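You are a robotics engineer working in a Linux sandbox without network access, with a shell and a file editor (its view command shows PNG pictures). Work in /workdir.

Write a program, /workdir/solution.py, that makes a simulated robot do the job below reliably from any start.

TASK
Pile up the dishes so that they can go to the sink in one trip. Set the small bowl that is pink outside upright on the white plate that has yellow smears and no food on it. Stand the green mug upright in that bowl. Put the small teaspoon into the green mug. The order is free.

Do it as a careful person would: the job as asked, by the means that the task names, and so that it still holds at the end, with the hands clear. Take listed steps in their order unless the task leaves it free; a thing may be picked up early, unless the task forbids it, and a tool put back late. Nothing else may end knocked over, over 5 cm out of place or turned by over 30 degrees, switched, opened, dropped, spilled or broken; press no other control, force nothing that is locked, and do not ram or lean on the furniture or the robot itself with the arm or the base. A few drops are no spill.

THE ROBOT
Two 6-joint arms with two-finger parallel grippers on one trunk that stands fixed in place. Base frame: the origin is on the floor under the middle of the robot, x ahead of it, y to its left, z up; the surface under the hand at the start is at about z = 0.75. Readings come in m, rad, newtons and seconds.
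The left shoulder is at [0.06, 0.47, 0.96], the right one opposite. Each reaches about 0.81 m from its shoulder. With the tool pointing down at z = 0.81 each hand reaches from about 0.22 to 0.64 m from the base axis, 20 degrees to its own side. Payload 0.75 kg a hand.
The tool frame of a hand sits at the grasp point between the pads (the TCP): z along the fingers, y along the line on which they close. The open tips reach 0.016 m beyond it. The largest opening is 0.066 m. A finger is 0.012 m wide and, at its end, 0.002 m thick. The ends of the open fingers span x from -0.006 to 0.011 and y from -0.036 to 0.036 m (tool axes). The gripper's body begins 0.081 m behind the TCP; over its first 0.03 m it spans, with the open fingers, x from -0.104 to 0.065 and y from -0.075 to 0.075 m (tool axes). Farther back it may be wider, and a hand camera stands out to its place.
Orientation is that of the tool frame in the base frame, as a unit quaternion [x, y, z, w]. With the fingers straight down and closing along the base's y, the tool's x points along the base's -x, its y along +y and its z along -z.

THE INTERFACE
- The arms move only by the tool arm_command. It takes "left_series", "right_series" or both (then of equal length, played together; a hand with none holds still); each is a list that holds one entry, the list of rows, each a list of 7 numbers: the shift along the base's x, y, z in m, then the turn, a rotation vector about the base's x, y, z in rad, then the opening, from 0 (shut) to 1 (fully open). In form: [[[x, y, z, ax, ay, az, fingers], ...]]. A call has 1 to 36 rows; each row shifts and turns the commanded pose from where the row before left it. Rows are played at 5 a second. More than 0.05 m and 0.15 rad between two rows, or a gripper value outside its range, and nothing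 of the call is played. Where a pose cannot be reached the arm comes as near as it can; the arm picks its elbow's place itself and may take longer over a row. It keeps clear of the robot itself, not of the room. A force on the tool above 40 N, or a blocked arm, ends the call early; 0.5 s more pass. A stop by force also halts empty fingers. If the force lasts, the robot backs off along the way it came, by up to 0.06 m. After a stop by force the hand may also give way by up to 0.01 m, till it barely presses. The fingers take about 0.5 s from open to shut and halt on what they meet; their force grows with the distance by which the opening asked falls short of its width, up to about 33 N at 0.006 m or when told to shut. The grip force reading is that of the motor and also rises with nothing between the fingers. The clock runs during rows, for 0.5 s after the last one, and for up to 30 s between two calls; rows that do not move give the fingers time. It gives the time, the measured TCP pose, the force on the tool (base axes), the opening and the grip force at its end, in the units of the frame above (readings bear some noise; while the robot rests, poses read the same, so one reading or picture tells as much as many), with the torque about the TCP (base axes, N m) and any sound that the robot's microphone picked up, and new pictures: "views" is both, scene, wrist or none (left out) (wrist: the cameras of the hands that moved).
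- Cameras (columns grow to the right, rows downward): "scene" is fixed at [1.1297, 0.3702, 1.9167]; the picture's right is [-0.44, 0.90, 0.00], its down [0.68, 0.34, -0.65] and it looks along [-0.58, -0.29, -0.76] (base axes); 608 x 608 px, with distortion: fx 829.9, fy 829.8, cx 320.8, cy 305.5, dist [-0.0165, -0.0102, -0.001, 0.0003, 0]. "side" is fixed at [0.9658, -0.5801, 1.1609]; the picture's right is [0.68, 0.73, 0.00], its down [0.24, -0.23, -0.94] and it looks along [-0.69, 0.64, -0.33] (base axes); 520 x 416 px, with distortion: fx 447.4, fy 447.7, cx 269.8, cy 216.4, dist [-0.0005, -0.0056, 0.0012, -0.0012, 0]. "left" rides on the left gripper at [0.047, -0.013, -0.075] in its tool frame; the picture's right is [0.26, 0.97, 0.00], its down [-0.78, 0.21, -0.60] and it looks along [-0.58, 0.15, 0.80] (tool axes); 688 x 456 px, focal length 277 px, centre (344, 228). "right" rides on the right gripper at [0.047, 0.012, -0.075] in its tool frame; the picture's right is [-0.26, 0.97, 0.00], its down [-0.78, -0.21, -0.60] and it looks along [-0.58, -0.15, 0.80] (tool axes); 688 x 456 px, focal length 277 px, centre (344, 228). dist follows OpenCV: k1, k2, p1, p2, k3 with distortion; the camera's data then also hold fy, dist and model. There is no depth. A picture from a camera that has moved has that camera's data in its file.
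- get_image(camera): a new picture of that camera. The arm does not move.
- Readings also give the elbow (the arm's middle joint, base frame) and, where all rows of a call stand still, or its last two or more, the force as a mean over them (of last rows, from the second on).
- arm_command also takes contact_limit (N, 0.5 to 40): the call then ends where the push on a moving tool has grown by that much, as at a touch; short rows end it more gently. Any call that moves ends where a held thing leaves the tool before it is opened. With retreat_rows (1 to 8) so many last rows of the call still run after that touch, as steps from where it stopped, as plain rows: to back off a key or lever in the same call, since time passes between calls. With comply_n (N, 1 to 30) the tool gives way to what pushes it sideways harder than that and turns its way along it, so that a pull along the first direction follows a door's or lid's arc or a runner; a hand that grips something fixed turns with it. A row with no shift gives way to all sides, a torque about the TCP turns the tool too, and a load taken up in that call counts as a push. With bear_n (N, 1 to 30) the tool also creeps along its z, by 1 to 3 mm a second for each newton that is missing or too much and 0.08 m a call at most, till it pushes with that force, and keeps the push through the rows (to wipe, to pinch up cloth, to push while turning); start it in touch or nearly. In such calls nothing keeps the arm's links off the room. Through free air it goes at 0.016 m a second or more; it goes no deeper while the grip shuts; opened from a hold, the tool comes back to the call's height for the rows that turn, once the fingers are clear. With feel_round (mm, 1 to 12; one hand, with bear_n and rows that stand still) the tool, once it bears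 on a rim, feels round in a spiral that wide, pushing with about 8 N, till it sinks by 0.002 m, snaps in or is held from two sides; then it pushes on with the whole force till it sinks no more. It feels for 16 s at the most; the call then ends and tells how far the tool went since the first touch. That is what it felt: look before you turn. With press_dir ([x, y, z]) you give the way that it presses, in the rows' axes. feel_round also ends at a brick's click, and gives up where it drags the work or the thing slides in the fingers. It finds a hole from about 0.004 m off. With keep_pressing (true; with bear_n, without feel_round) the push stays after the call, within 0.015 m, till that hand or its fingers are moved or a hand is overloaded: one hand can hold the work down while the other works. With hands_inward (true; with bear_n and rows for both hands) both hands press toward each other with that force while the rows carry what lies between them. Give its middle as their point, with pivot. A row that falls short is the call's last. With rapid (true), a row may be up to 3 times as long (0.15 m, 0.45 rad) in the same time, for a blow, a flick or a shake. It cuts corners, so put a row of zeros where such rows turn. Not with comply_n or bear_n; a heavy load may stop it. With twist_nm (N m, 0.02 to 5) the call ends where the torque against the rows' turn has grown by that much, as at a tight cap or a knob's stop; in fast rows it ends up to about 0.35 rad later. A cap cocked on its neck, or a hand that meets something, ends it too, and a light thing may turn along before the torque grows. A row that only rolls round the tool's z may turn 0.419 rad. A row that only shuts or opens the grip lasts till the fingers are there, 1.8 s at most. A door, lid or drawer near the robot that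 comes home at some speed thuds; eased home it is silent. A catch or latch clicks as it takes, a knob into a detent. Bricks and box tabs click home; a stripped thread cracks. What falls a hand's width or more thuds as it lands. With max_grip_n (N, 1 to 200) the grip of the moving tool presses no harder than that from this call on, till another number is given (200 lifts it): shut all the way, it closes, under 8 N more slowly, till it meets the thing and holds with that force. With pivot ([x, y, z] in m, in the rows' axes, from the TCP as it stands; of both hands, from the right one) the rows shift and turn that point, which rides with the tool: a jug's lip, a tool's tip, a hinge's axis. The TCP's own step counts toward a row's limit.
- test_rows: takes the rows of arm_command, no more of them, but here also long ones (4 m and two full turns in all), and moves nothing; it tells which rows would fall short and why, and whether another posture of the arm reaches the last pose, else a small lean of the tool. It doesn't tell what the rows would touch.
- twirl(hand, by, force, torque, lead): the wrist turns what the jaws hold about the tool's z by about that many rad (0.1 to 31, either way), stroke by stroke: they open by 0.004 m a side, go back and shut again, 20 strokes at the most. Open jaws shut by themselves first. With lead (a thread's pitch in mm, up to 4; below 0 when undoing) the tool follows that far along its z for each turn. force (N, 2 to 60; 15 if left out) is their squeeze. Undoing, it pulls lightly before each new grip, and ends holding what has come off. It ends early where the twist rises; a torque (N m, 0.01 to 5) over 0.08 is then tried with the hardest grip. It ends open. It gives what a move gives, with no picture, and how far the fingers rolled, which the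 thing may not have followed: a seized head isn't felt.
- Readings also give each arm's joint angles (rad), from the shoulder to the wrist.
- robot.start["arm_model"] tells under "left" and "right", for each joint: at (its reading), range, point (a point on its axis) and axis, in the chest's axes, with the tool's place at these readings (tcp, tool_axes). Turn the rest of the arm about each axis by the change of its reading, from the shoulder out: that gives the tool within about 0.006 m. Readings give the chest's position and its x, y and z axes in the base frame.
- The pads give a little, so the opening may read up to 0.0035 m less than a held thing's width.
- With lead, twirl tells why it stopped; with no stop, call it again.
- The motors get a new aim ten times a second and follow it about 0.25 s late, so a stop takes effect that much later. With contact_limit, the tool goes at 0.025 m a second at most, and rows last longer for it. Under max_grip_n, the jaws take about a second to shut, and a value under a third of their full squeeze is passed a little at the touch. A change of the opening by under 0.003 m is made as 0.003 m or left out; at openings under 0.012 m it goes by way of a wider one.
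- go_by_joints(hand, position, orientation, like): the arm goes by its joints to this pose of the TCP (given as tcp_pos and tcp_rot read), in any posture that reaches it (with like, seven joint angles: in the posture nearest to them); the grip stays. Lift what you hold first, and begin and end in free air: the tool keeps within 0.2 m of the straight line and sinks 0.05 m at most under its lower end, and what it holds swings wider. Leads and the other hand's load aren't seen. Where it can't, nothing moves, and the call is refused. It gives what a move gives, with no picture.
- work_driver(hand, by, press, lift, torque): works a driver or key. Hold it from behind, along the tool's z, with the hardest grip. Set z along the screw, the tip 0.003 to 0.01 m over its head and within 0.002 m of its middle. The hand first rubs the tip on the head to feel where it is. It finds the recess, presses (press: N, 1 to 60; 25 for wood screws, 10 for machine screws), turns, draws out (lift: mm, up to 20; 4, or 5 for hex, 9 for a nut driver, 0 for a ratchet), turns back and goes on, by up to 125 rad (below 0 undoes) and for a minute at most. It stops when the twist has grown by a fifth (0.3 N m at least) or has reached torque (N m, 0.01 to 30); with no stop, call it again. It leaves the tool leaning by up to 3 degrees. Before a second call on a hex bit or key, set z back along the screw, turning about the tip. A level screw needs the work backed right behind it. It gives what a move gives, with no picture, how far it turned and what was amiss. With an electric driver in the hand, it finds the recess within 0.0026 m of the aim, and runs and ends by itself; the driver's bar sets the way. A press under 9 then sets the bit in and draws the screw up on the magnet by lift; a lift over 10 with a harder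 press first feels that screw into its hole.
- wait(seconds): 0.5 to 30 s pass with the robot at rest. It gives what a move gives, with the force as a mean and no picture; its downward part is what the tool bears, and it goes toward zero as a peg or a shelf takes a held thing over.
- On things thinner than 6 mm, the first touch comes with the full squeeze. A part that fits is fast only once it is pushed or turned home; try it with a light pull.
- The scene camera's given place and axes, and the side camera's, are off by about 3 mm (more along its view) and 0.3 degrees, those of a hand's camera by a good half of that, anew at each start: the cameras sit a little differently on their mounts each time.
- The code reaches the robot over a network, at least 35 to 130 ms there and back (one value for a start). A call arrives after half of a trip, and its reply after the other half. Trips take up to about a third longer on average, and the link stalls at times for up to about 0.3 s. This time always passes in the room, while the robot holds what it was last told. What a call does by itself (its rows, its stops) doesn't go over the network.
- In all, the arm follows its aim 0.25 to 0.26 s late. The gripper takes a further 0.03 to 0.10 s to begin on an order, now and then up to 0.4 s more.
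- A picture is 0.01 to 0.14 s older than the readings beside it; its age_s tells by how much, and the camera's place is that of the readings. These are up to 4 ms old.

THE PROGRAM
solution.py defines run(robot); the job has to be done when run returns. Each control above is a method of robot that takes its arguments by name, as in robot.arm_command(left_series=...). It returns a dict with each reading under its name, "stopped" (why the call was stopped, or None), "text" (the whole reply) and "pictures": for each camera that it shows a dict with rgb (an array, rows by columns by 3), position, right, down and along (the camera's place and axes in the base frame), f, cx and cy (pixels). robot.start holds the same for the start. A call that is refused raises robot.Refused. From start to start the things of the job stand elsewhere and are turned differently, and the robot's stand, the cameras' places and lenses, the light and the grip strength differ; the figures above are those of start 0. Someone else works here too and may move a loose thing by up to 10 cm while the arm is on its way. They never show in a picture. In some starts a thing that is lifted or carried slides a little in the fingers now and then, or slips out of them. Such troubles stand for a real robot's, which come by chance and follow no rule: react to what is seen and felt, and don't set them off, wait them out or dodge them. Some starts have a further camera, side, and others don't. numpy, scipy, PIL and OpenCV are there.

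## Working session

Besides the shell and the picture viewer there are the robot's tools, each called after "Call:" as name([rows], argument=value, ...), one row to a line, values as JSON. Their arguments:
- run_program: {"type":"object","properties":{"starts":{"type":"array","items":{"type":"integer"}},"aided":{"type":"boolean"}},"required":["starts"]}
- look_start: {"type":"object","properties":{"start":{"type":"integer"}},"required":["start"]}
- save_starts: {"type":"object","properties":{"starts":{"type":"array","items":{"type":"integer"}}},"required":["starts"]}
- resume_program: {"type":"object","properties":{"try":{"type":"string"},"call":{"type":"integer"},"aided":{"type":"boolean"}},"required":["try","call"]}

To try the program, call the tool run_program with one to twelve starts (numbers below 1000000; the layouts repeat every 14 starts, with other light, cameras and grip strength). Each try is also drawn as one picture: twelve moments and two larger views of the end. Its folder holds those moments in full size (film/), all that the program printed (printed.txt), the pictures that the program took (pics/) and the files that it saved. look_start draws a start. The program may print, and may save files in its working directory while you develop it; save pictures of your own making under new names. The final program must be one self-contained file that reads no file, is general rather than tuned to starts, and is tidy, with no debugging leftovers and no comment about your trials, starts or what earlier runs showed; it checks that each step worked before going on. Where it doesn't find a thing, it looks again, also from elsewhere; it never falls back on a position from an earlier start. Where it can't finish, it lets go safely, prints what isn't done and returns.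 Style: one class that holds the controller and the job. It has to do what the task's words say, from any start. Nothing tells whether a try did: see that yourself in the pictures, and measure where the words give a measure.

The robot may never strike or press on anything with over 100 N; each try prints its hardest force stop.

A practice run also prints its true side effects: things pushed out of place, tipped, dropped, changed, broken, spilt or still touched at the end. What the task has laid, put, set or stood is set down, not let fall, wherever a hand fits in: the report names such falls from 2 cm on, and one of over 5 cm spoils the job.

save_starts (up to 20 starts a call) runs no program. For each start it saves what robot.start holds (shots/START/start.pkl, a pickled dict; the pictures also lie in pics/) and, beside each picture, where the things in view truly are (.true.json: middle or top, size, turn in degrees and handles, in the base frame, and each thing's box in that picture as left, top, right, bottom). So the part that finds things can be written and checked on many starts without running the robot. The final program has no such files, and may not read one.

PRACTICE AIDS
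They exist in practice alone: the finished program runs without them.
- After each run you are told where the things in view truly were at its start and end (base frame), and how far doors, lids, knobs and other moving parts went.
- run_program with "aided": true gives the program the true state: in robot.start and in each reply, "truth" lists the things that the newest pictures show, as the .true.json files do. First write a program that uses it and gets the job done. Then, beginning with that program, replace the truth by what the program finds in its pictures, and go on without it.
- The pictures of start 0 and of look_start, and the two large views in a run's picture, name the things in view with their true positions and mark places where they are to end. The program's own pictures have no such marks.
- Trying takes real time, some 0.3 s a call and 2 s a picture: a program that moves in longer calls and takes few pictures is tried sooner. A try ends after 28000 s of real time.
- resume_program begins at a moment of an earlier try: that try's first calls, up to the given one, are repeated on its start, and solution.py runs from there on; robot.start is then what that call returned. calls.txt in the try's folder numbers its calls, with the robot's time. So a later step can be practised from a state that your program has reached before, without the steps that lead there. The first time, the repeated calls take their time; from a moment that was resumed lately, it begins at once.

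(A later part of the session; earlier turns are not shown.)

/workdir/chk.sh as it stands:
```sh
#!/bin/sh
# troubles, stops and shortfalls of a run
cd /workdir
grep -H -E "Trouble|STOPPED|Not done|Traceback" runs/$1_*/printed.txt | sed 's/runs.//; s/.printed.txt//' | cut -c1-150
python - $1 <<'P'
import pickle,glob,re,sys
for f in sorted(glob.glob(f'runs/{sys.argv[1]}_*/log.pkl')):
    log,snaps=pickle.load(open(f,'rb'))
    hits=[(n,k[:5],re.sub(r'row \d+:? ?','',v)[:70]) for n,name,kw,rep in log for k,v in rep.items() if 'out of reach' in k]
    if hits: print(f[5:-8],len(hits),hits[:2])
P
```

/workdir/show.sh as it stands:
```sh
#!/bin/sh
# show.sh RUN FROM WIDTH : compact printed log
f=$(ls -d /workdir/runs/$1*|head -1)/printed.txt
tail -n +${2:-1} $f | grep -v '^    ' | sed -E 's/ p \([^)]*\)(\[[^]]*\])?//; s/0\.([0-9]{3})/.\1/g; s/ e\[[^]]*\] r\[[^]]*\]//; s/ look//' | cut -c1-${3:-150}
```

```bash
cd /workdir && sed -n 441,880p src/d_job.py
```

```text
            usable &= (joints[0, ..., 2] > LIFTING_ELBOW / most) | on_table
            usable &= placed(tools, FINGERS[:4])[..., 2].min(-1) > TABLE + 0.018
        costs = np.full(usable.shape, np.inf)
        tools = tools[usable]
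        fingers = self.obstacles(name, 'plate') if name == 'bowl' else self.obstacles(name)
        room = np.minimum(clearance(placed(tools, BODY), np.r_[self.obstacles(name), TABLE_TOP]),
                          clearance(placed(tools, FINGERS), fingers) + (0.025 if hanging.any() else 0.008))
        risk = 3 * np.clip((0.04 - room) / 0.028, 0, 1) ** 2 + 1.5 * unseen(self.backdrop, placed(tools, BODY)).any(-1)
        effort = 1.5 * strains ** 2 + 5 * stretch(joints).max(0) ** 2 + self.turn_costs(name, frames)[:, None]
        costs[usable] = np.where(room > 0.012, effort[usable] + risk, np.inf)
        return costs, joints[0]

    def route(self, hand, name, hold, start, goal):
        """The joint path on which a thing is righted and carried to above its goal, or None.
        It stays low wherever it need not pass over another thing."""
        swing = turn_between(start, goal)[2]
        share = np.linspace(0, 1, 30)
        way = start[:3, 3] + share[:, None] * (goal[:3, 3] - start[:3, 3])
        way[1:-1, 2] = way[:, 2].min()
        points = np.r_[underside(name), placed(hold, BODY)]
        obstacles = np.r_[self.obstacles(name) + (0.0, 0.0, 0.0, HEADROOM[name] - 0.022), TABLE_TOP]
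        for angle in (swing, swing - 2 * np.pi * np.sign(swing)):
            turns = about('z', angle * (share - 1) + yaw_of(goal))
            leans = turn(np.outer(1 - share, turn_between(np.eye(3), turns[0].T @ start[:3, :3])))
            frames = pose(way, turns @ leans)
            heights = way[:, 2] + rise_over(placed(frames, points), obstacles, 0.022)
            frames[:, 2, 3] = ramped(heights, way[:, :2])
            path = self.solve(hand, frames @ hold)
            if self.smooth(path):
                return path
        return None

    def repeats(self, hand, tools):
        """How often this hand has already tried grasps like these."""
        return sum(np.exp(-(apart(tools, tried) / 0.04) ** 2 - (angle_between(tools, tried) / 0.5) ** 2)
                   for which, tried in self.tried if which == hand)

    def cheapest(self, way, name, goals, onward):
        """The cheapest hand, grasp and goal with which a thing can be carried; `onward` is each goal's own cost."""
        takes, holds, risks = grasps(name)
        options = []
        for hand in HANDS:
            first, start = self.hold_costs(hand, name, self.things[name][None], takes)
            first = first[0] + risks * (1.0 if way == 'direct' else 0.5) + self.repeats(hand, self.things[name] @ takes)
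            usable = np.argsort(first)[:min(np.isfinite(first).sum(), 40000 // len(goals))]
            second, end = self.hold_costs(hand, name, goals, holds[usable])
            total = first[usable] + second + onward[:, None] + 0.08 * np.square(end - start[:, usable])[..., 3:].sum(-1)
            for goal, hold in zip(*np.unravel_index(np.argsort(total, axis=None)[:60], total.shape)):
                options.append(SimpleNamespace(way=way, cost=total[goal, hold], hand=hand, goal=goals[goal],
                                               take=takes[usable[hold]], hold=holds[usable[hold]]))
        best = SimpleNamespace(cost=np.inf)
        for option in sorted(options, key=lambda option: option.cost):
            if option.cost >= best.cost:
                break
            if not hangs(name, option.goal):
                gripped = self.things[name] @ option.take @ np.linalg.inv(option.hold)
                if (path := self.route(option.hand, name, option.hold, gripped, option.goal)) is None:
                    continue
                option.cost += 10 * (stretch(path).max() ** 2 - stretch(path[[0, -1]]).max() ** 2)
            best = min(best, option, key=lambda option: option.cost)
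        return best

    def free_spots(self, name):
        """Poses on the table amid the dishes at which a thing can be left for another grasp, and what each costs."""
        frame, obstacles = self.things[name], self.obstacles(name)
        spots = on_level(((0.32, 0.6), (-0.3, 0.26)), 0.05)
        room = clearance(spots[:, None, :3, 3] - UP, obstacles)
        spots = spots[room >= min(0.095, room.max())]
        turns = circle(12 if name == 'spoon' or toppled(name, frame) else 4)
        spots = (spots[:, None] @ pose(rotation=about('z', turns))).reshape(-1, 4, 4)
        ways = np.linspace(frame[:3, 3], spots[:, :3, 3], 12, axis=1)
        over_others = np.clip(1 - clearance(ways - UP, obstacles) / 0.05, 0, 2)
        return spots, 3.0 * apart(spots, frame) + over_others + 0.1 * marks_under(self.backdrop, name, frame, spots)

    def onward_costs(self, name, spots, goals):
        """What it would cost to bring a thing from each of these spots to its support."""
        takes, holds, risks = grasps(name)
        costs = np.full(len(spots), np.inf)
        for hand in HANDS:
            last = self.hold_costs(hand, name, goals, holds)[0].min(0) + risks
            usable = np.argsort(last)[:max(40, 4000 // len(spots))]
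            costs = np.minimum(costs, (self.hold_costs(hand, name, spots, takes[usable])[0] + last[usable]).min(1))
        return costs

    def cheapest_push(self, goals):
        """The hand and tool path with which the lying mug is best pushed round to where it is easier to take."""
        frame, others = self.things['mug'], self.obstacles('mug')
        tips, moves = pushes(frame)
        mugs = moves @ frame
        onward = np.minimum(self.onward_costs('mug', mugs[:, -1], goals), 14 + 4 * mugs[:, -1, 0, 2])
        onward += 30 * np.maximum(middle_of('mug', mugs[:, -1])[:, 0, 3] - 0.54, 0.0)
        swept = clearance(placed(mugs, underside('mug')) - UP, others)
        onward[swept.min(1) < np.minimum(swept[:, 0] - 0.002, 0.015)] = np.inf
        side, lean, spin = grid(circle(12), (0.1, 0.35, 0.6, 0.85), circle(4)).T
        turns = about('z', side) @ about('y', np.pi + lean) @ about('z', spin)
        tools = pose(tips[..., :3, 3], turns[:, None, None]) @ pose(-0.016 * UP)
        body = placed(tools, BODY)
        room = np.min([clearance(body, np.r_[others, TABLE_TOP]), clearance(placed(tools, FINGERS), others) + 0.008,
                       clearance(placed(np.linalg.inv(moves), body), cylinders('mug', frame))], (0, -1))
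        # The fingers must not lean over the mug, or they would press on it.
        clear = (room > 0.015) & ((tools[..., :2, 2] * unit(mugs[..., :2, 0])).sum(-1).min(-1) > -0.3)
        options = []
        for hand in HANDS:
            joints = self.solve(hand, np.concatenate([shifted(tools[:, :, :1], 0.075 * UP), tools], 2))
            strains = strain(joints).max(-1)
            usable = clear & (strains < 1) & (np.abs(np.diff(joints, axis=2)).max((-2, -1)) < 0.5)
            costs = np.where(usable, 1.5 * strains ** 2 + 5 * stretch(joints).max(-1) ** 2 + onward, np.inf)
            best = np.unravel_index(costs.argmin(), costs.shape)
            options.append(SimpleNamespace(way='push', cost=8.0 + costs[best], hand=hand, tools=tools[best]))
        return min(options, key=lambda option: option.cost)

    def plan(self, name, aside=False):
        """Which hand takes a thing how, and where it goes: directly to its support, or first to a free spot."""
        goals = resting_poses(name, self.things[SUPPORT[name]])
        options = [self.cheapest('direct', name, goals, np.full(len(goals), np.inf if aside else 0.0))]
        if options[0].cost > 4.0:
            spots, costs = self.free_spots(name)
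            options.append(self.cheapest('relay', name, spots, 3.0 + costs + self.onward_costs(name, spots, goals)))
        if name == 'mug' and lies_flat(self.things[name]):
            options.append(self.cheapest_push(goals))
        best = min(options, key=lambda option: option.cost)
        if best.cost == np.inf:
            self.false_spoons += [self.spoon_found] * (name == 'spoon')
            raise RuntimeError(f'no hand can bring the {name} to the {SUPPORT[name]}')
        return best

    # ---- handling

    def approach(self, name, aside):
        """Bring open fingers just above a thing, following the thing if it has been moved."""
        for _ in range(4):
            plan, planned = self.plan(name, aside), self.things[name]
            hand = plan.hand
            self.park(HANDS[hand == 'left'])
            if plan.way == 'push':
                return plan
            if name == 'spoon' and plan.way == 'direct':
                # Shut fingers will hide the mug, so the hand is checked against it now.
                self.opening[hand] = 1.0
                tool = shifted(plan.goal @ plan.hold, 0.13 * UP)
                camera_up = tool @ pose(rotation=about('z', np.pi * (tool[2, 0] < 0)))
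                self.swing(hand, camera_up if strain(self.solve(hand, camera_up)) < 1.2 else tool)
                self.look(hand)
            skew = angle_between(plan.hold, plan.take)
            self.opening[hand] = max(OPEN_GAP[name], 0.03 / np.cos(skew)) / FULL_GAP
            self.way_out = way_out(name, planned)
            self.swing(hand, shifted(standing_off(planned @ plan.take, self.way_out), 0.015 * UP))
            for _ in range(4):
                self.sight(hand, name)
                if apart(self.things[name], planned) > 0.03 or angle_between(self.things[name], planned) > 0.3:
                    break
                above, tool = raised(self.things[name] @ plan.take, HOVER[name], self.way_out), self.tool(hand)
                if np.linalg.norm((above - tool)[:3, 3]) < 0.012 and angle_between(above, tool) < 0.1:
                    return plan
                self.glide(hand, above, tolerance=0.005)
        raise RuntimeError(f'the {name} does not stay in its place')

    def sight(self, hand, name, height_known=False):
        """Make sure of a thing's place, as the hand's own camera sees it."""
        if name == 'spoon':
            view = behind(self.snap(hand), self.standing(), 4)
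            spreads = (0.014, 0.012, 0.002 if height_known else 0.006, 0.06, 0.05, 0.07)
            spoon = fitted_spoon(view, levelled(self.things[name]), spreads)
            if spoon is not None:
                self.things[name] = spoon
                return
            self.false_spoons.append(self.spoon_found)
        elif name in self.look(hand).names:
            return
        raise RuntimeError(f'the {name} is not where it was')

    def reach(self, name, plan):
        """Bring the open fingers round a thing. For the spoon they feel for the table."""
        hand = plan.hand
        for _ in range(3):
            grasp = self.things[name] @ plan.take
            self.glide(hand, raised(grasp, 0.018 if name == 'spoon' else 0.04, self.way_out), tolerance=0.004)
            if name == 'spoon':
                self.land(hand, grasp[2, 3], 0.02)
                lowest = placed(self.tool(hand), TIPS * (1, self.gap[hand], 1))[:, 2].min()
                self.error[hand] = self.error[hand] + np.r_[(TABLE - lowest) * UP, 0.0, 0.0, 0.0]
            else:
                self.glide(hand, grasp, 0.01)
            self.sight(hand, name, height_known=True)
            tool = self.tool(hand)
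            miss = (self.things[name] @ plan.take - tool)[:3, 3]
            if np.linalg.norm(miss) < 0.012 and abs(miss @ tool[:3, 1]) < 0.007:
                return
            self.glide(hand, raised(tool, HOVER[name], self.way_out), tolerance=0.02)
            if np.linalg.norm(miss) > 0.04:
                break
        raise RuntimeError(f'the fingers do not get round the {name}')

    def push(self, plan):
        """Swing the lying mug round with shut fingers."""
        hand, planned = plan.hand, self.things['mug']
        self.way_out, self.opening[hand] = UP, 0.5
        self.swing(hand, shifted(plan.tools[0], 0.075 * UP))
        self.sight(hand, 'mug')
        if apart(self.things['mug'], planned) > 0.015 or angle_between(self.things['mug'], planned) > 0.3:
            raise RuntimeError('the mug does not lie as it seemed to')
        tools = shifted(plan.tools, (self.things['mug'] - planned)[:3, 3])
        self.set_gap(hand, 0.0)
        self.glide(hand, tools[0])
        self.follow(hand, self.solve(hand, tools[[*range(len(tools)), -2, -3]]), 0.01)
        self.glide(hand, shifted(self.tool(hand), 0.075 * UP), tolerance=0.02)

    def pick(self, name, plan):
        """Shut the fingers on a thing, lift it a little and see that it has come along."""
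        hand = plan.hand
        # For the flat spoon the fingertips have to stay on the table as they shut.
        self.set_gap(hand, 0.0, (name == 'spoon') * (0.003 + abs(self.tool(hand)[2, 1]) * self.gap[hand] / 2))
        if not HOLDING_GAP < self.gap[hand] < WIDEST_HOLD[name]:
            raise RuntimeError(f'the fingers did not shut on the {name} as they should')
        # The pads centre and align the thing; within their plane it stays as it lay.
        tool = self.tool(hand)
        off = np.linalg.inv(tool) @ self.things[name] @ plan.take
        off = nudged(np.eye(4), np.r_[off[:3, 3], turn_between(np.eye(4), off)] * (1, 0, 1, 0, 1, 0))
        origin = self.things[name] @ plan.take @ np.linalg.inv(plan.hold)
        if name in ROUND and self.joints[hand][2] < LIFTING_ELBOW and not self.stacked(name):
            # A dish that is too far out to be lifted is first slid nearer.
            inward = 0.04 * unit((SHOULDER[hand] - tool[:3, 3]) * (1, 1, 0))
            self.glide(hand, shifted(tool, inward), 0.03, 0.02)
            origin = shifted(origin, inward)
        self.held = SimpleNamespace(hand=hand, name=name, pose=off @ np.linalg.inv(plan.hold),
                                    overlap=overlap(name, plan.hold), origin=plan.goal if toppled(name, origin) else origin)
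        self.glide(hand, shifted(self.tool(hand), 0.025 * UP), 0.01, 0.01)
        self.check_hold()

    def check_hold(self):
        """Look at the held thing, which may have slid in the fingers."""
        held = self.held
        if self.gap[held.hand] < HOLDING_GAP:
            raise RuntimeError(f'the {held.name} has slipped out of the fingers')
        seen = self.look(held.hand)
        tool = self.tool(held.hand)
        frame = tool @ held.pose
        if hangs(held.name, frame) and clearance(placed(frame, SPOON[-1:]), self.obstacles()) > 0.005:
            if (swung := swung_spoon(seen.scene, self.backdrop, tool, frame)) is not None:
                held.pose = np.linalg.inv(tool) @ swung
        self.things[held.name] = tool @ held.pose
        return seen

    def held_badly(self):
        """Whether a dish has slid down to the fingertips."""
        held = self.held
        return held.name in ROUND and overlap(held.name, np.linalg.inv(held.pose)) < min(held.overlap - 0.008, 0.014)

    def carry(self, goals, height):
        """Bring the held thing to a height above the best of these poses, and give that pose's index."""
        hand, name, hold = self.held.hand, self.held.name, np.linalg.inv(self.held.pose)
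        costs, joints = self.hold_costs(hand, name, goals, hold[None], 1.15)
        costs = costs[:, 0] + 0.3 * np.square(joints[:, 0] - self.joints[hand])[:, 3:].sum(1)
        for best in [index for index in np.argsort(costs) if costs[index] < np.inf]:
            above = shifted(goals[best], height * UP)
            if hangs(name, above) or hangs(name, self.things[name]):
                self.swing(hand, above @ hold)
            elif (path := self.route(hand, name, hold, self.things[name], above)) is not None:
                self.follow(hand, path, 0.02)
            else:
                continue
            self.settle(hand, above @ hold)
            return best
        raise RuntimeError(f'the {name} cannot be carried to its place')

    def deliver(self, spot=None):
        """Carry the held thing to its support, or else to a spot on the table, and set it down."""
        hand, name = self.held.hand, self.held.name
        support = SUPPORT[name] if spot is None else None

        def goals():
            return resting_poses(name, self.things[support]) if support else spot[None]

        hover = ROUND[support].height - ROUND[support].floor + HEADROOM[name] + 0.003 if support else 0.025
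        best = self.carry(goals(), hover + 0.04 * (support == 'mug'))
        for _ in range(4):
            seen = self.check_hold()
            if support and support not in seen.names:
                raise RuntimeError(f'the {support} is not where it was')
            goal = goals()[best]
            if apart(self.things[name], goal) > 0.02 or angle_between(self.things[name], goal) > 0.25:
                best = self.carry(goals(), hover)
            elif apart(self.things[name], goal) > 0.006 or self.things[name][2, 3] > goal[2, 3] + hover + 0.02:
                self.glide(hand, shifted(goal, hover * UP) @ np.linalg.inv(self.held.pose))
            else:
                break
        else:
            raise RuntimeError(f'the {name} does not come to rest above its place')
        self.glide(hand, shifted(goal, 0.022 * UP) @ np.linalg.inv(self.held.pose), 0.012)
        self.check_hold()
        if apart(goals()[best], goal) > 0.015:
            raise RuntimeError(f'the {support} has moved')
        goal = goals()[best] @ np.linalg.inv(self.held.pose)
        self.glide(hand, shifted(goal, 0.01 * UP), 0.008)
        # A push through the spoon would rock the mug, so the spoon is let go just short of the floor.
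        if self.land(hand, goal[2, 3] + 0.007 * (support == 'mug'), 0.0) > 0.015:
            raise RuntimeError(f'the {name} does not go down into its place')
        self.let_go(hand)
        self.spoon_put |= support == 'mug'

    def let_go(self, hand):
        """Open the fingers just enough and draw them up and away."""
        if self.held:
            self.things[self.held.name] = self.tool(hand) @ self.held.pose
            self.way_out = way_out(self.held.name, self.things[self.held.name])
        self.held = None
        self.set_gap(hand, min(max(self.gap[hand] + 0.023, 0.03), FULL_GAP))
        self.glide(hand, raised(self.tool(hand), 0.05, self.way_out), 0.012, 0.02)

    def put_back(self, hand):
        """Set the held thing down where it was taken."""
        self.glide(hand, shifted(self.tool(hand), 0.03 * UP), tolerance=0.02)
        self.check_hold()
        self.deliver(self.held.origin)

    def put_down(self, hand):
        """Set the held thing down on whatever is below it."""
        tool = self.tool(hand)
        self.land(hand, tool[2, 3] + TABLE - placed(tool @ self.held.pose, underside(self.held.name))[:, 2].min(), 0.0)
        self.let_go(hand)

    def back_off(self):
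        """After a trouble: put what is still held back, or else straight down, and draw the hand away."""
        for hand in HANDS:
            if np.abs(self.joints[hand] - PARKED).max() < 0.1:
                continue
            for remedy in (self.put_back, self.put_back, self.put_down, self.put_down, self.let_go):
                with suppress(RuntimeError, self.robot.Refused):
                    self.send(hand, np.zeros((2, 6)))
                    (remedy if self.held and self.gap[hand] > HOLDING_GAP else self.let_go)(hand)
                    break

    # ---- the steps

    def vantage(self, target, distance):
        """Look down on a point with the camera of whichever hand gets there best."""
        yaw, tilt, short = grid(circle(24), np.radians([10, 20, 30, 40, 50]), (0.0, 0.18, 0.36)).T
        cameras = target + distance * (UP + short[:, None] * heading(yaw))
        tools = pose(cameras, about('z', yaw) @ about('y', np.pi + tilt)) @ pose(-CAMERA)
        room = clearance(placed(tools, np.r_[BODY, FINGERS]), self.obstacles())
        joints = {hand: self.solve(hand, tools) for hand in HANDS}
        costs = {hand: strain(angles) + 0.3 * stretch(angles) + (tilt - 0.45 - short) ** 2 + short + 9 * (room < 0.04)
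                 for hand, angles in joints.items()}
        hand = min(HANDS, key=lambda hand: costs[hand].min())
        if costs[hand].min() > 1.3:
            return None
        self.park(HANDS[hand == 'left'])
        self.opening[hand] = 1.0
        self.swing(hand, tools[costs[hand].argmin()])
        return self.look(hand)

    def search(self, name):
        """Look for a thing from above, with the hands' cameras."""
        for target in on_level(((0.33, 0.6), (-0.3, 0.31)), 0.2):
            seen, area = self.vantage(target[:3, 3], 0.32), around(target, 0.22)
            if seen and name == 'spoon' and self.note_spoon(seen.wrist, area):
                return
            if seen and name in ROUND and self.relocate(seen.wrist, name, area, 0.3):
                self.rest_on_support(seen.wrist, name)
                return
        self.false_spoons = []
        self.vain_searches += 1
        raise RuntimeError(f'the {name} was not found')

    def sits(self, name):
        """Whether the bowl or the mug stands upright amid its support."""
        return (self.stacked(name) and apart(self.things[name], self.things[SUPPORT[name]]) < 0.022
                and tilt_of(self.things[name]) < 8 + 2 * self.reseatings)

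    def peer_into_mug(self):
        """Whether the spoon shows in the mug from any of a few places above it."""
        for distance, aside in ((0.16, 0.0), (0.15, 0.025), (0.15, -0.025)):
            seen = self.vantage(self.things['mug'][:3, 3] + (0.0, aside, ROUND['mug'].height), distance)
            if seen and (spoon := spoon_in_mug(seen.wrist, self.things['mug'])) is not None:
                self.things['spoon'] = spoon
                return True
        return False

    def undone(self):
        """The things that are not in their places yet, in the order in which they are to be moved."""
        self.survey()
        for name in ('plate', 'bowl', 'mug'):
            if name not in self.things:
                self.search(name)
        left = [name for name in ('bowl', 'mug') if not self.sits(name)]
        if 'bowl' not in left and self.stacked('mug') and (self.spoon_put or 'spoon' not in self.things):
            self.spoon_put = self.peer_into_mug()
        return left + ['spoon'] * bool(left or not self.spoon_put)

    def move(self, name):
        """Bring a thing to its place, or a step nearer to it."""
        aside = name == 'bowl' and (self.stacked('mug') or toppled('mug', self.things['mug']))
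        if aside:
            name = 'mug'
        if name not in self.things:
            self.search(name)
        if toppled(name, self.things[name]) or name == 'mug' and self.handle_votes[0, 0] < 0.1:
            self.vantage(middle_of(name, self.things[name])[:3, 3], 0.25)
        reseating = name == 'mug' and self.stacked(name)
        self.reseatings += reseating
        plan = self.approach(name, aside)
        if plan.way == 'push':
            return self.push(plan)
        if reseating and self.spoon_put:
            self.things.pop('spoon', None)
        self.tried.append((plan.hand, self.things[name] @ plan.take))
        self.reach(name, plan)
        self.pick(name, plan)
        if self.held_badly() and self.held.origin[2, 3] < TABLE + 0.01:
            self.deliver(self.held.origin)
        else:
            self.deliver(plan.goal if plan.way == 'relay' else None)

    def run(self):
        """Look, move the first thing that is not in its place, and so on till the pile is seen to be whole."""
        left = list(SUPPORT)
        for moves_left in range(MOST_MOVES, -1, -1):
            try:
                left = self.undone()
                if not left or not moves_left:
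                    break
                self.move(left[0])
            except (RuntimeError, self.robot.Refused) as trouble:
                print('Trouble:', trouble)
                self.back_off()
                if self.vain_searches == 2:
                    break
        for hand in HANDS:
            with suppress(RuntimeError, self.robot.Refused):
                self.park(hand)
        for name in left:
            where = 'on' if name == 'bowl' else 'in'
            print(f'Not done: the {name} was not seen in its place {where} the {SUPPORT[name]}.')


def run(robot):
    DishPiler(robot).run()
```

```bash
cd /workdir && ./show.sh 061_start131 1 170 | head -40; cat src/y_exp.py; ls runs/061_start131; ./chk.sh 061 | grep -v start131
```

```text
3 8s SURVEY m (.440 .083 .750 t0)[5 -1 0 T0] b (.391 .250 .750 t0)[2 -1 -0 T0] s (.623 -.109 .750 t0)[4 -1 0 T0]
UNDONE ['bowl', 'mug', 'spoon']
PLAN bowl left 1.85 direct elbow 2.34 tilt 20 20 
6 13s l S:bmp W: g.0500 b (.391 .250 .750 t0)[2 -1 0 T0]
9 15s l S:bmp W: g.0500 b (.391 .250 .750 t0)[2 -1 -0 T0]
13 19s l S:bmp W: g.0500 b (.391 .250 .750 t0)[2 -1 -0 T0]
18 25s l S:bmp W: g.0095 b* (.391 .246 .769 t4)[1 0 -5 T1]
19 DROP bowl 18 at [.391 .041 .879]
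20 SLIDE bowl [ 37.  53. 107.] g.0164 T38 z.794
21 SLIDE bowl [-0.  1.  0.] g.0000 T38 z.794
Trouble: test drop
26 44s SURVEY m (.439 .085 .750 t0)[5 0 0 T0] b (.382 .026 .765 t38)[-1 -0 -4 T38] s (.624 -.108 .750 t0)[5 -0 0 T0]
UNDONE ['bowl', 'mug', 'spoon']
Trouble: no hand can bring the mug to the bowl
27 44s SURVEY m (.439 .085 .750 t0)[5 -2 0 T0] b (.382 .026 .765 t38)[-2 0 -4 T38] s (.624 -.108 .750 t0)[5 -0 0 T0]
UNDONE ['bowl', 'mug', 'spoon']
Trouble: no hand can bring the mug to the bowl
28 44s SURVEY m (.439 .085 .750 t0)[5 -1 0 T0] b (.382 .026 .765 t38)[-1 0 -4 T38] s (.624 -.108 .750 t0)[5 -0 0 T0]
UNDONE ['bowl', 'mug', 'spoon']
Trouble: no hand can bring the mug to the bowl
29 44s SURVEY m (.439 .085 .750 t0)[5 -2 0 T0] b (.382 .026 .765 t38)[-1 0 -4 T38] s (.624 -.108 .750 t0)[5 -0 0 T0]
UNDONE ['bowl', 'mug', 'spoon']
Trouble: no hand can bring the mug to the bowl
30 44s SURVEY m (.439 .085 .750 t0)[5 -1 0 T0] b (.382 .026 .765 t38)[-1 0 -4 T38] s (.624 -.108 .750 t0)[5 -0 0 T0]
UNDONE ['bowl', 'mug', 'spoon']
Trouble: no hand can bring the mug to the bowl
31 44s SURVEY m (.439 .085 .750 t0)[5 -2 0 T0] b (.379 .026 .761 t37)[-4 1 -8 T38] s (.624 -.108 .750 t0)[5 -0 0 T0]
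UNDONE ['bowl', 'mug', 'spoon']
Trouble: no hand can bring the mug to the bowl
32 44s SURVEY m (.439 .085 .750 t0)[5 -1 0 T0] b (.382 .026 .765 t38)[-1 0 -4 T38] s (.624 -.108 .750 t0)[5 -0 0 T0]
UNDONE ['bowl', 'mug', 'spoon']
Trouble: no hand can bring the mug to the bowl
33 44s SURVEY m (.439 .085 .750 t0)[5 -1 0 T0] b (.379 .027 .761 t37)[-4 1 -8 T38] s (.624 -.109 .750 t0)[5 -1 0 T0]
UNDONE ['bowl', 'mug', 'spoon']
Trouble: no hand can bring the mug to the bowl
34 44s SURVEY m (.439 .085 .750 t0)[5 -2 0 T0] b (.382 .026 .765 t38)[-1 0 -4 T38] s (.624 -.108 .750 t0)[5 -0 0 T0]
UNDONE ['bowl', 'mug', 'spoon']
Trouble: no hand can bring the mug to the bowl
35 44s SURVEY m (.439 .085 .750 t0)[5 -1 0 T0] b (.382 .026 .765 t38)[-1 0 -4 T38] s (.624 -.108 .750 t0)[5 -0 0 T0]
UNDONE ['bowl', 'mug', 'spoon']

class _Exp(_Dev):
    dropped = False

    def follow(self, hand, path, speed):
        seed = int(abs(self.robot.start['left_tcp_pos'][0]) * 1e4)
        rng = np.random.default_rng(seed)
        which = 'mug' if rng.random() < 0.7 else 'bowl'
        if not self.dropped and self.held and self.held.name == which and np.ndim(path) == 2 and len(path) == 30:
            self.dropped = True
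            k = int(rng.uniform(0.15, 0.8) * 30)
            super().follow(hand, path[:k], speed)
            print(self.robot.n, 'DROP', which, k, 'at', (self.tool(hand) @ self.held.pose)[:3, 3])
            self.send(hand, np.zeros((3, 6)), [0.25, 0.25, 0.25])
            self.send(hand, np.zeros((4, 6)), [0.0] * 4)
            raise RuntimeError('test drop')
        super().follow(hand, path, speed)


_Job = _Exp
calls.txt
film
film.png
log.pkl
pics
printed.txt
solution.py
061_start132:Trouble: test drop
061_start133:Trouble: test drop
061_start134:Trouble: test drop
061_start135:Trouble: test drop
061_start136:Trouble: test drop
061_start211:Trouble: test drop
061_start212:Trouble: test drop
061_start213:Trouble: test drop
061_start213:194 STOPPED stopped in row 4 (left hand): the force on the tool passed its limit a
061_start214:Trouble: test drop
061_start214:Trouble: the mug does not go down into its place
061_start215:Trouble: test drop
061_start216:Trouble: test drop
```

View /workdir/runs/061_start131/film.png

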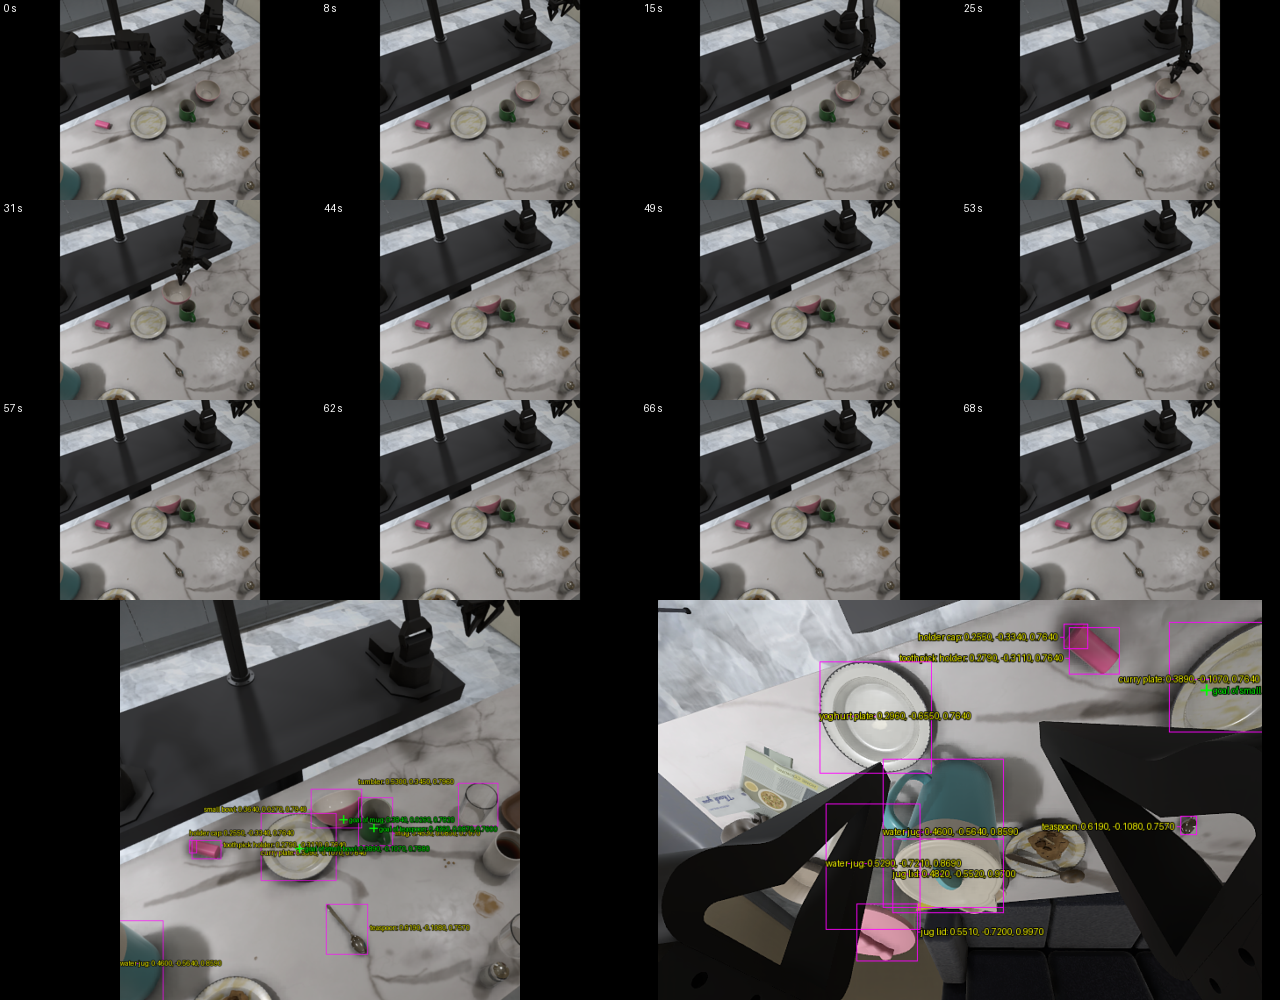

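```bash
cd /workdir && cat src/z_dev.py; cat dev_y1.py; cat mkexp.py; cat dev_log.py; cat edit.py
```

```text
# ---- dev tail
import copy as _copy, pickle as _pickle, traceback as _tb, time as _time
np.set_printoptions(precision=3, suppress=True, linewidth=200)
_NM = {'curry plate': 'plate', 'small bowl': 'bowl', 'mug': 'mug', 'teaspoon': 'spoon'}


class _Spy:
    def __init__(s, robot):
        s.r = robot; s.start = robot.start; s.Refused = robot.Refused; s.n = 0; s.log = []; s.truth = {}; s.inhand = None; s.last = robot.start
        s.keep('start', {}, robot.start)

    def keep(s, name, kw, rep):
        small = {k: v for k, v in rep.items() if k != 'pictures'}
        small['pictures'] = {c: {k: v for k, v in p.items() if k != 'rgb'} for c, p in (rep.get('pictures') or {}).items()}
        s.log.append((s.n, name, kw, small)); s.last = rep if "clock" in rep else s.last
        T = rep.get('truth')
        if isinstance(T, dict): T = T.get('things')
        for t in T or []:
            if t['name'] in _NM and not (t['name'] == 'mug' and abs(t['yaw'] - 110) < 0.2 and t['centre'][0] > 0.6): s.truth[_NM[t['name']]] = t
        if rep.get('stopped'): print(s.n, 'STOPPED', rep['stopped'][:70])
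        job = getattr(s, 'job', None) if 'job' in vars(s) else None
        if job and job.held and 'clock' in rep and job.held.name in s.truth:
            h, t = job.held.hand, s.truth[job.held.name]
            job.take_readings(rep); tool = job.tool(h)
            c = (np.array(t['centre']) - tool[:3, 3]) @ tool[:3, :3] * 1000
            now = np.r_[c, job.gap[h] * 4000]
            if s.inhand is None or s.inhand[0] is not job.held: s.inhand = (job.held, now)
            if np.abs(now - s.inhand[1]).max() > 7: print(s.n, 'SLIDE', job.held.name, np.round(now - s.inhand[1])[:3], 'g%.4f T%d z%.3f' % (job.gap[h], t['tilt'], t['centre'][2]))
            s.inhand = (job.held, now)

    def __getattr__(s, name):
        def call(**kw):
            s.n += 1
            rep = getattr(s.r, name)(**kw); s.keep(name, kw, rep); return rep
        return call


class _Dev(DishPiler):
    snaps = []

    def state(self):
        return _copy.deepcopy({k: v for k, v in vars(self).items() if k not in ('robot', 'plan', 'backdrop')})

    def show(self, tag):
        out = []
        for n, f in self.things.items():
            t = self.robot.truth.get(n)
            held = self.held and self.held.name == n
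            if held or tag == 'SURVEY' or n == getattr(self, 'now', None):
                s = '%s%s (%.3f %.3f %.3f t%.0f)' % (n[0], '*' if held else '', *f[:3, 3], tilt_of(f))
                if t:
                    c = placed(f, np.array([{'plate': (0, 0, .014), 'bowl': (0, 0, .031), 'mug': (.019, 0, .0475), 'spoon': (0, 0, .007)}[n]]))[0]
                    s += '[%.0f %.0f %.0f T%d]' % (*(1000 * (c - t['centre'])), t['tilt'])
                out.append(s)
        print(self.robot.n, '%.0fs' % self.robot.last['clock'], tag, ' '.join(out))

    def look(self, hand):
        before, n = self.state(), self.robot.n
        seen = super().look(hand)
        if self.held: self.things[self.held.name] = self.tool(hand) @ self.held.pose
        self.snaps.append(('look', hand, n, before, self.state(), dict(self.robot.truth)))
        self.show('look %s S:%s W:%s e%s r%s g%.4f' % (hand[0], ''.join(sorted(x[0] for x in seen.names)), '',
                  np.round(self.error[hand][:3] * 1000).astype(int).tolist(), np.round(np.degrees(self.error[hand][3:]), 1).tolist(), self.gap[hand]))
        return seen

    def survey(self):
        for hand in HANDS:
            self.park(hand)
        before, n = self.state(), self.robot.n
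        out = super().survey()
        self.snaps.append(('survey', None, n, before, self.state(), dict(self.robot.truth)))
        self.show('SURVEY')
        return out

    def sight(self, hand, name, height_known=False):
        before, n = self.state(), self.robot.n
        try:
            super().sight(hand, name, height_known)
        finally:
            if name == 'spoon':
                self.snaps.append(('sight', hand, n, before, self.state(), dict(self.robot.truth)))
                self.show('sight z%.3f' % self.tool(hand)[2, 3])

    def undone(self):
        out = super().undone(); print('UNDONE', out); return out

    def plan(self, name, aside=False):
        p = super().plan(name, aside); self.now = name
        if p.way == 'push': print('PLAN push', p.hand, '%.2f' % p.cost, p.tools[0, :3, 3], p.tools[-1, :3, 3], p.tools[0, :3, 2]); return p
        print('PLAN', name, p.hand, '%.2f' % p.cost, p.way, 'elbow %.2f' % self.solve(p.hand, self.things[name] @ p.take)[2], 'tilt %.0f %.0f' % (180 - tilt_of(self.things[name] @ p.hold), 180 - tilt_of(p.goal @ p.hold)), 'along %.0f skew %.0f' % (1000 * placed(p.hold, 0.016 * UP[None])[0, 0], np.degrees(turn_between(p.hold, p.take)[2])) if name == 'spoon' else '')
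        return p

    def land(self, hand, expected, beyond):
        n = self.robot.n
        out = super().land(hand, expected, beyond)
        print(self.robot.n, 'land', np.round([1000 * (e[3][hand + '_tcp_pos'][2] + self.error[hand][2] - expected) for e in self.robot.log if e[0] >= n and 'clock' in e[3]], 1))
        return out

    def settle(self, hand, goal, tolerance=0.003):
        n = self.robot.n; e0 = np.linalg.norm(goal[:3, 3] - self.tool(hand)[:3, 3])
        super().settle(hand, goal, tolerance)
        self.snaps.append(('settle', e0, self.robot.n - n, np.linalg.norm(goal[:3, 3] - self.tool(hand)[:3, 3]), tolerance))


_Job = _Dev


def run(robot):
    spy = _Spy(robot); t0 = _time.time()
    try:
        spy.job = _Job(spy); spy.job.run()
    except Exception:
        print(_tb.format_exc()[-900:])
    print(' ' * 2600); print('TILTS', {k[0]: v['tilt'] for k, v in spy.truth.items()})
    print('END calls', spy.n, 'clock', spy.last['clock'], 'cpu %.0f' % _time.process_time())
    _pickle.dump((spy.log, _Dev.snaps), open('log.pkl', 'wb'))
from dev_lib import *
from multiprocessing import Pool
class R: pass
def lying(xy,d,side):
    f=pose((*xy,TABLE+0.039),about('z',d)@about('y',np.pi/2)@about('z',side*np.radians(64)))@pose(-0.0475*UP)
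    return f
def one(s):
    rng=np.random.default_rng(s)
    r=R(); r.start=pickle.load(open(f'shots/{s}/start.pkl','rb'))
    r.get_image=lambda camera: r.start
    j=DishPiler(r); j.park=lambda h:None; j.survey(); out='%2d'%s
    m0=j.things['mug'][:2,3]; j.things['bowl']=shifted(j.things['plate'],0.005*UP); p0=j.things['plate'][:2,3]
    xy=m0+0.25*(p0-m0)
    out+=' (%.2f %.2f)'%tuple(xy); t0=time.time()
    for d in circle(12):
        j.things['mug']=lying(xy,d,rng.choice([-1,1]))
        try: p=j.plan('mug'); out+=' %4.1f%s%s'%(p.cost,p.hand[0],{'direct':' ','relay':'R','push':'P'}[p.way])
        except RuntimeError: out+='   --  '
    return out+' %.0fs'%(time.time()-t0)
if __name__=='__main__':
    t,h,r=grasps('bowl'); print(placed(t,FINGERS[:4])[...,2].min())
    with Pool(2) as p: print('\n'.join(p.map(one,map(int,sys.argv[1:]))))
"""mkexp.py RUN CALL : y_exp.py that restores the job's state as of the last snapshot at or before CALL"""
from dev_lib import *
import base64,zlib
log,snaps=pickle.load(open(glob.glob(f'runs/{sys.argv[1]}*')[0]+'/log.pkl','rb')); c=int(sys.argv[2])
sn=[s for s in snaps if s[0] in('survey','look','sight') and s[2]<=c][-1]
st=dict(sn[3] if sn[2]==c else sn[4])
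for k in('joints','gap','now'): st.pop(k,None)
body=sys.argv[3] if len(sys.argv)>3 else 'super().run()'
open('src/y_exp.py','w').write(f'''
import base64 as _b, zlib as _z
class _Exp(_Dev):
    def run(self):
        vars(self).update(_pickle.loads(_z.decompress(_b.b64decode({base64.b64encode(zlib.compress(pickle.dumps(st)))!r}))))
        {body}


_Job = _Exp
''')
print(sn[0],sn[2])
from dev_lib import *
R=glob.glob(f'/workdir/runs/{sys.argv[1]}*')[0]; log,snaps=pickle.load(open(R+'/log.pkl','rb'))
a,b=int(sys.argv[2]),int(sys.argv[3])
for n,name,kw,rep in log:
    if a<=n<=b and name!='get_image' and 'clock' in rep:
        h='left' if 'left_series' in kw else 'right'
        q=np.array(rep[h+'_joint angles'])[[0,1,3,4,5,6]]
        rows=np.array(kw[h+'_series'][0]) if h+'_series' in kw else np.zeros((1,7))
        print(n,h[0],len(rows),'d',np.round(rows[:,:3].sum(0)*1000).astype(int),'q',np.round(q,2),'p',np.round(rep[h+'_tcp_pos'],3),'F',np.round(rep[h+'_contact_force']).astype(int),'g%.4f'%rep[h+'_finger_gap'],(rep['stopped'] or '')[:18])
def sub(f,a,b):
    f='/workdir/src/'+{'a':'a_head.py','b':'b_vision.py','c':'c_arms.py','d':'d_job.py','z':'z_dev.py'}[f]
    s=open(f).read(); assert s.count(a)==1,(a,s.count(a)); open(f,'w').write(s.replace(a,b))
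def cut(f,a,b,new):
    f='/workdir/src/'+{'a':'a_head.py','b':'b_vision.py','c':'c_arms.py','d':'d_job.py','z':'z_dev.py'}[f]
    s=open(f).read(); assert s.count(a)==1,(a,s.count(a)); i=s.index(a); k=s.index(b,i) if b else len(s); open(f,'w').write(s[:i]+new+s[k:])
```

```bash
cd /workdir && ./show.sh 061_start216 1 170 | head -120; cat runs/061_start216/calls.txt | head -5
```

```text
3 7s SURVEY m (.649 .136 .750 t0)[-1 5 0 T0] b (.325 .244 .750 t0)[-5 3 0 T0] s (.579 -.072 .750 t0)[2 -0 0 T0]
UNDONE ['bowl', 'mug', 'spoon']
PLAN bowl left 0.02 direct elbow 2.10 tilt 20 20 
6 12s l S:bmp W: g.0500 b (.325 .244 .750 t0)[-5 3 0 T0]
9 14s l S:bmp W: g.0500 b (.325 .244 .750 t0)[-5 3 0 T0]
13 18s l S:bmp W: g.0500 b (.325 .244 .750 t0)[-5 3 0 T0]
17 22s l S:bmp W: g.0095 b* (.319 .246 .762 t4)[-4 5 -7 T1]
21 29s l S:bmp W: g.0095 b* (.288 -.003 .821 t2)[-3 2 -1 T3]
24 31s l S:bmp W: g.0095 b* (.284 -.005 .777 t1)[-3 3 -2 T2]
28 land [ 7.8  5.7  2.3 -0.7]
32 46s SURVEY m (.649 .136 .750 t0)[-1 5 0 T0] b (.285 -.007 .755 t0)[-4 1 0 T0] s (.579 -.072 .750 t0)[2 0 0 T0]
UNDONE ['mug', 'spoon']
PLAN mug left 2.67 direct elbow 0.96 tilt 35 35 
35 52s l S:bmp W: g.0418 m (.648 .136 .750 t0)[-1 5 1 T0]
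38 54s l S:bmp W: g.0418 m (.648 .138 .750 t0)[-1 6 1 T0]
45 61s l S:bmp W: g.0418 m (.649 .139 .750 t0)[-1 8 0 T0]
49 68s l S:bmp W: g.0054 m* (.642 .141 .769 t1)[-1 7 -1 T1]
51 DROP mug 17 at [.441 .066 .766]
52 SLIDE mug [ 5.  3. 23.] g.0163 T0 z.797
53 SLIDE mug [ 2. -0. -3.] g.0034 T0 z.798
Trouble: test drop
57 84s l S:bmp W: g.0034 m* (.426 .058 .770 t7)[-0 2 1 T7]
58 SLIDE mug [ 8.  5. -4.] g.0034 T2 z.829
61 92s l S:bmp W: g.0034 m* (.653 .145 .777 t2)[0 4 2 T1]
62 SLIDE mug [ -0. -10.   2.] g.0034 T1 z.806
65 95s l S:bmp W: g.0034 m* (.648 .139 .775 t0)[1 4 3 T1]
68 97s l S:bmp W: g.0034 m* (.648 .140 .772 t0)[1 4 3 T1]
75 land [11.   7.4  3.6  2.9  2.4  2.2]
79 114s SURVEY m (.649 .139 .750 t0)[1 4 0 T0] b (.285 -.007 .755 t0)[-4 1 0 T0] s (.579 -.072 .750 t0)[2 0 0 T0]
UNDONE ['mug', 'spoon']
PLAN mug left 2.22 direct elbow 1.06 tilt 35 35 
82 120s l S:bmp W: g.0425 m (.649 .139 .750 t0)[1 4 1 T0]
85 122s l S:bmp W: g.0425 m (.649 .139 .750 t0)[1 4 1 T0]
89 126s l S:bmp W: g.0425 m (.650 .140 .750 t0)[1 6 0 T0]
94 131s l S:bmp W: g.0075 m* (.650 .140 .775 t0)[0 6 0 T1]
99 145s l S:bmp W: g.0075 m* (.273 .004 .859 t2)[-6 -2 1 T0]
103 149s l S:bmp W: g.0071 m* (.277 .003 .797 t2)[-3 -1 3 T2]
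110 land [10.3  6.5  4.1  2.6  1.5  0.5  0.4]
114 165s SURVEY m (.272 -.003 .773 t5)[-8 1 0 T5] b (.285 -.007 .755 t0)[-4 1 -0 T0] s (.579 -.072 .750 t0)[2 0 0 T0]
UNDONE ['spoon']
PLAN spoon right 5.85 relay elbow 0.94 tilt 36 36 along -33 skew -15
116 172s sight z.844 s (.573 -.077 .744 t2)[-4 -5 -6 T0]
118 175s sight z.784 s (.577 -.067 .734 t1)[0 5 -16 T0]
120 176s sight z.779 s (.580 -.064 .731 t2)[3 8 -19 T0]
127 land [18.3 14.7 11.8 11.8 11.8 11.8 11.7]
128 183s sight z.766 s (.576 -.065 .745 t5)[-0 7 -5 T0]
133 188s r S:bmp W: g.0068 s* (.569 -.065 .769 t3)[-3 7 -4 T2]
137 195s r S:bmp W: g.0068 s* (.476 -.252 .784 t1)[1 4 3 T4]
138 SLIDE spoon [2. 6. 7.] g.0068 T4 z.785
141 198s r S:bmp W: g.0068 s* (.469 -.249 .775 t0)[0 4 3 T4]
144 200s r S:bmp W: g.0068 s* (.470 -.249 .772 t1)[1 4 3 T4]
148 land [10.9  7.3  3.   0.5]
152 215s SURVEY m (.273 -.003 .773 t5)[-8 1 0 T5] b (.285 -.007 .755 t0)[-4 1 -0 T0] s (.473 -.254 .750 t0)[2 2 0 T0]
UNDONE ['spoon']
PLAN spoon right 0.95 direct elbow 1.17 tilt 27 45 along -33 skew 0
155 220s r S:bmp W: g.0656 s (.473 -.254 .750 t0)[2 2 0 T0]
158 230s sight z.852 s (.477 -.253 .754 t1)[6 3 4 T0]
160 232s sight z.793 s (.476 -.249 .749 t1)[5 7 -1 T0]
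166 land [18.7 14.5 13.3 13.1 13.2 13.2]
167 238s sight z.766 s (.476 -.253 .749 t1)[4 3 -1 T0]
171 242s r S:bmp W: g.0068 s* (.476 -.254 .766 t1)[1 4 -1 T17]
175 251s r S:bmp W: g.0068 s* (.272 .011 .998 t72)[-5 5 2 T74]
180 255s r S:bmp W: g.0068 s* (.272 .012 .956 t72)[-5 5 2 T74]
184 260s r S:bmp W: g.0068 s* (.272 .014 .867 t72)[-8 6 3 T74]
187 land [ 4.5  0.1 -3.8]
191 273s SURVEY m (.274 -.002 .774 t4)[-7 1 1 T5] b (.285 -.007 .755 t0)[-4 1 -0 T0]
194 279s l S:bmp W: g.0660 
UNDONE []
TILTS {'b': 0, 'p': 0, 'm': 5, 's': 60}
END calls 195 clock 284.7 cpu 21
1 2.8 s arm_command
2 7.0 s arm_command
3 7.0 s get_image
4 11.9 s arm_command
5 11.9 s get_image
```

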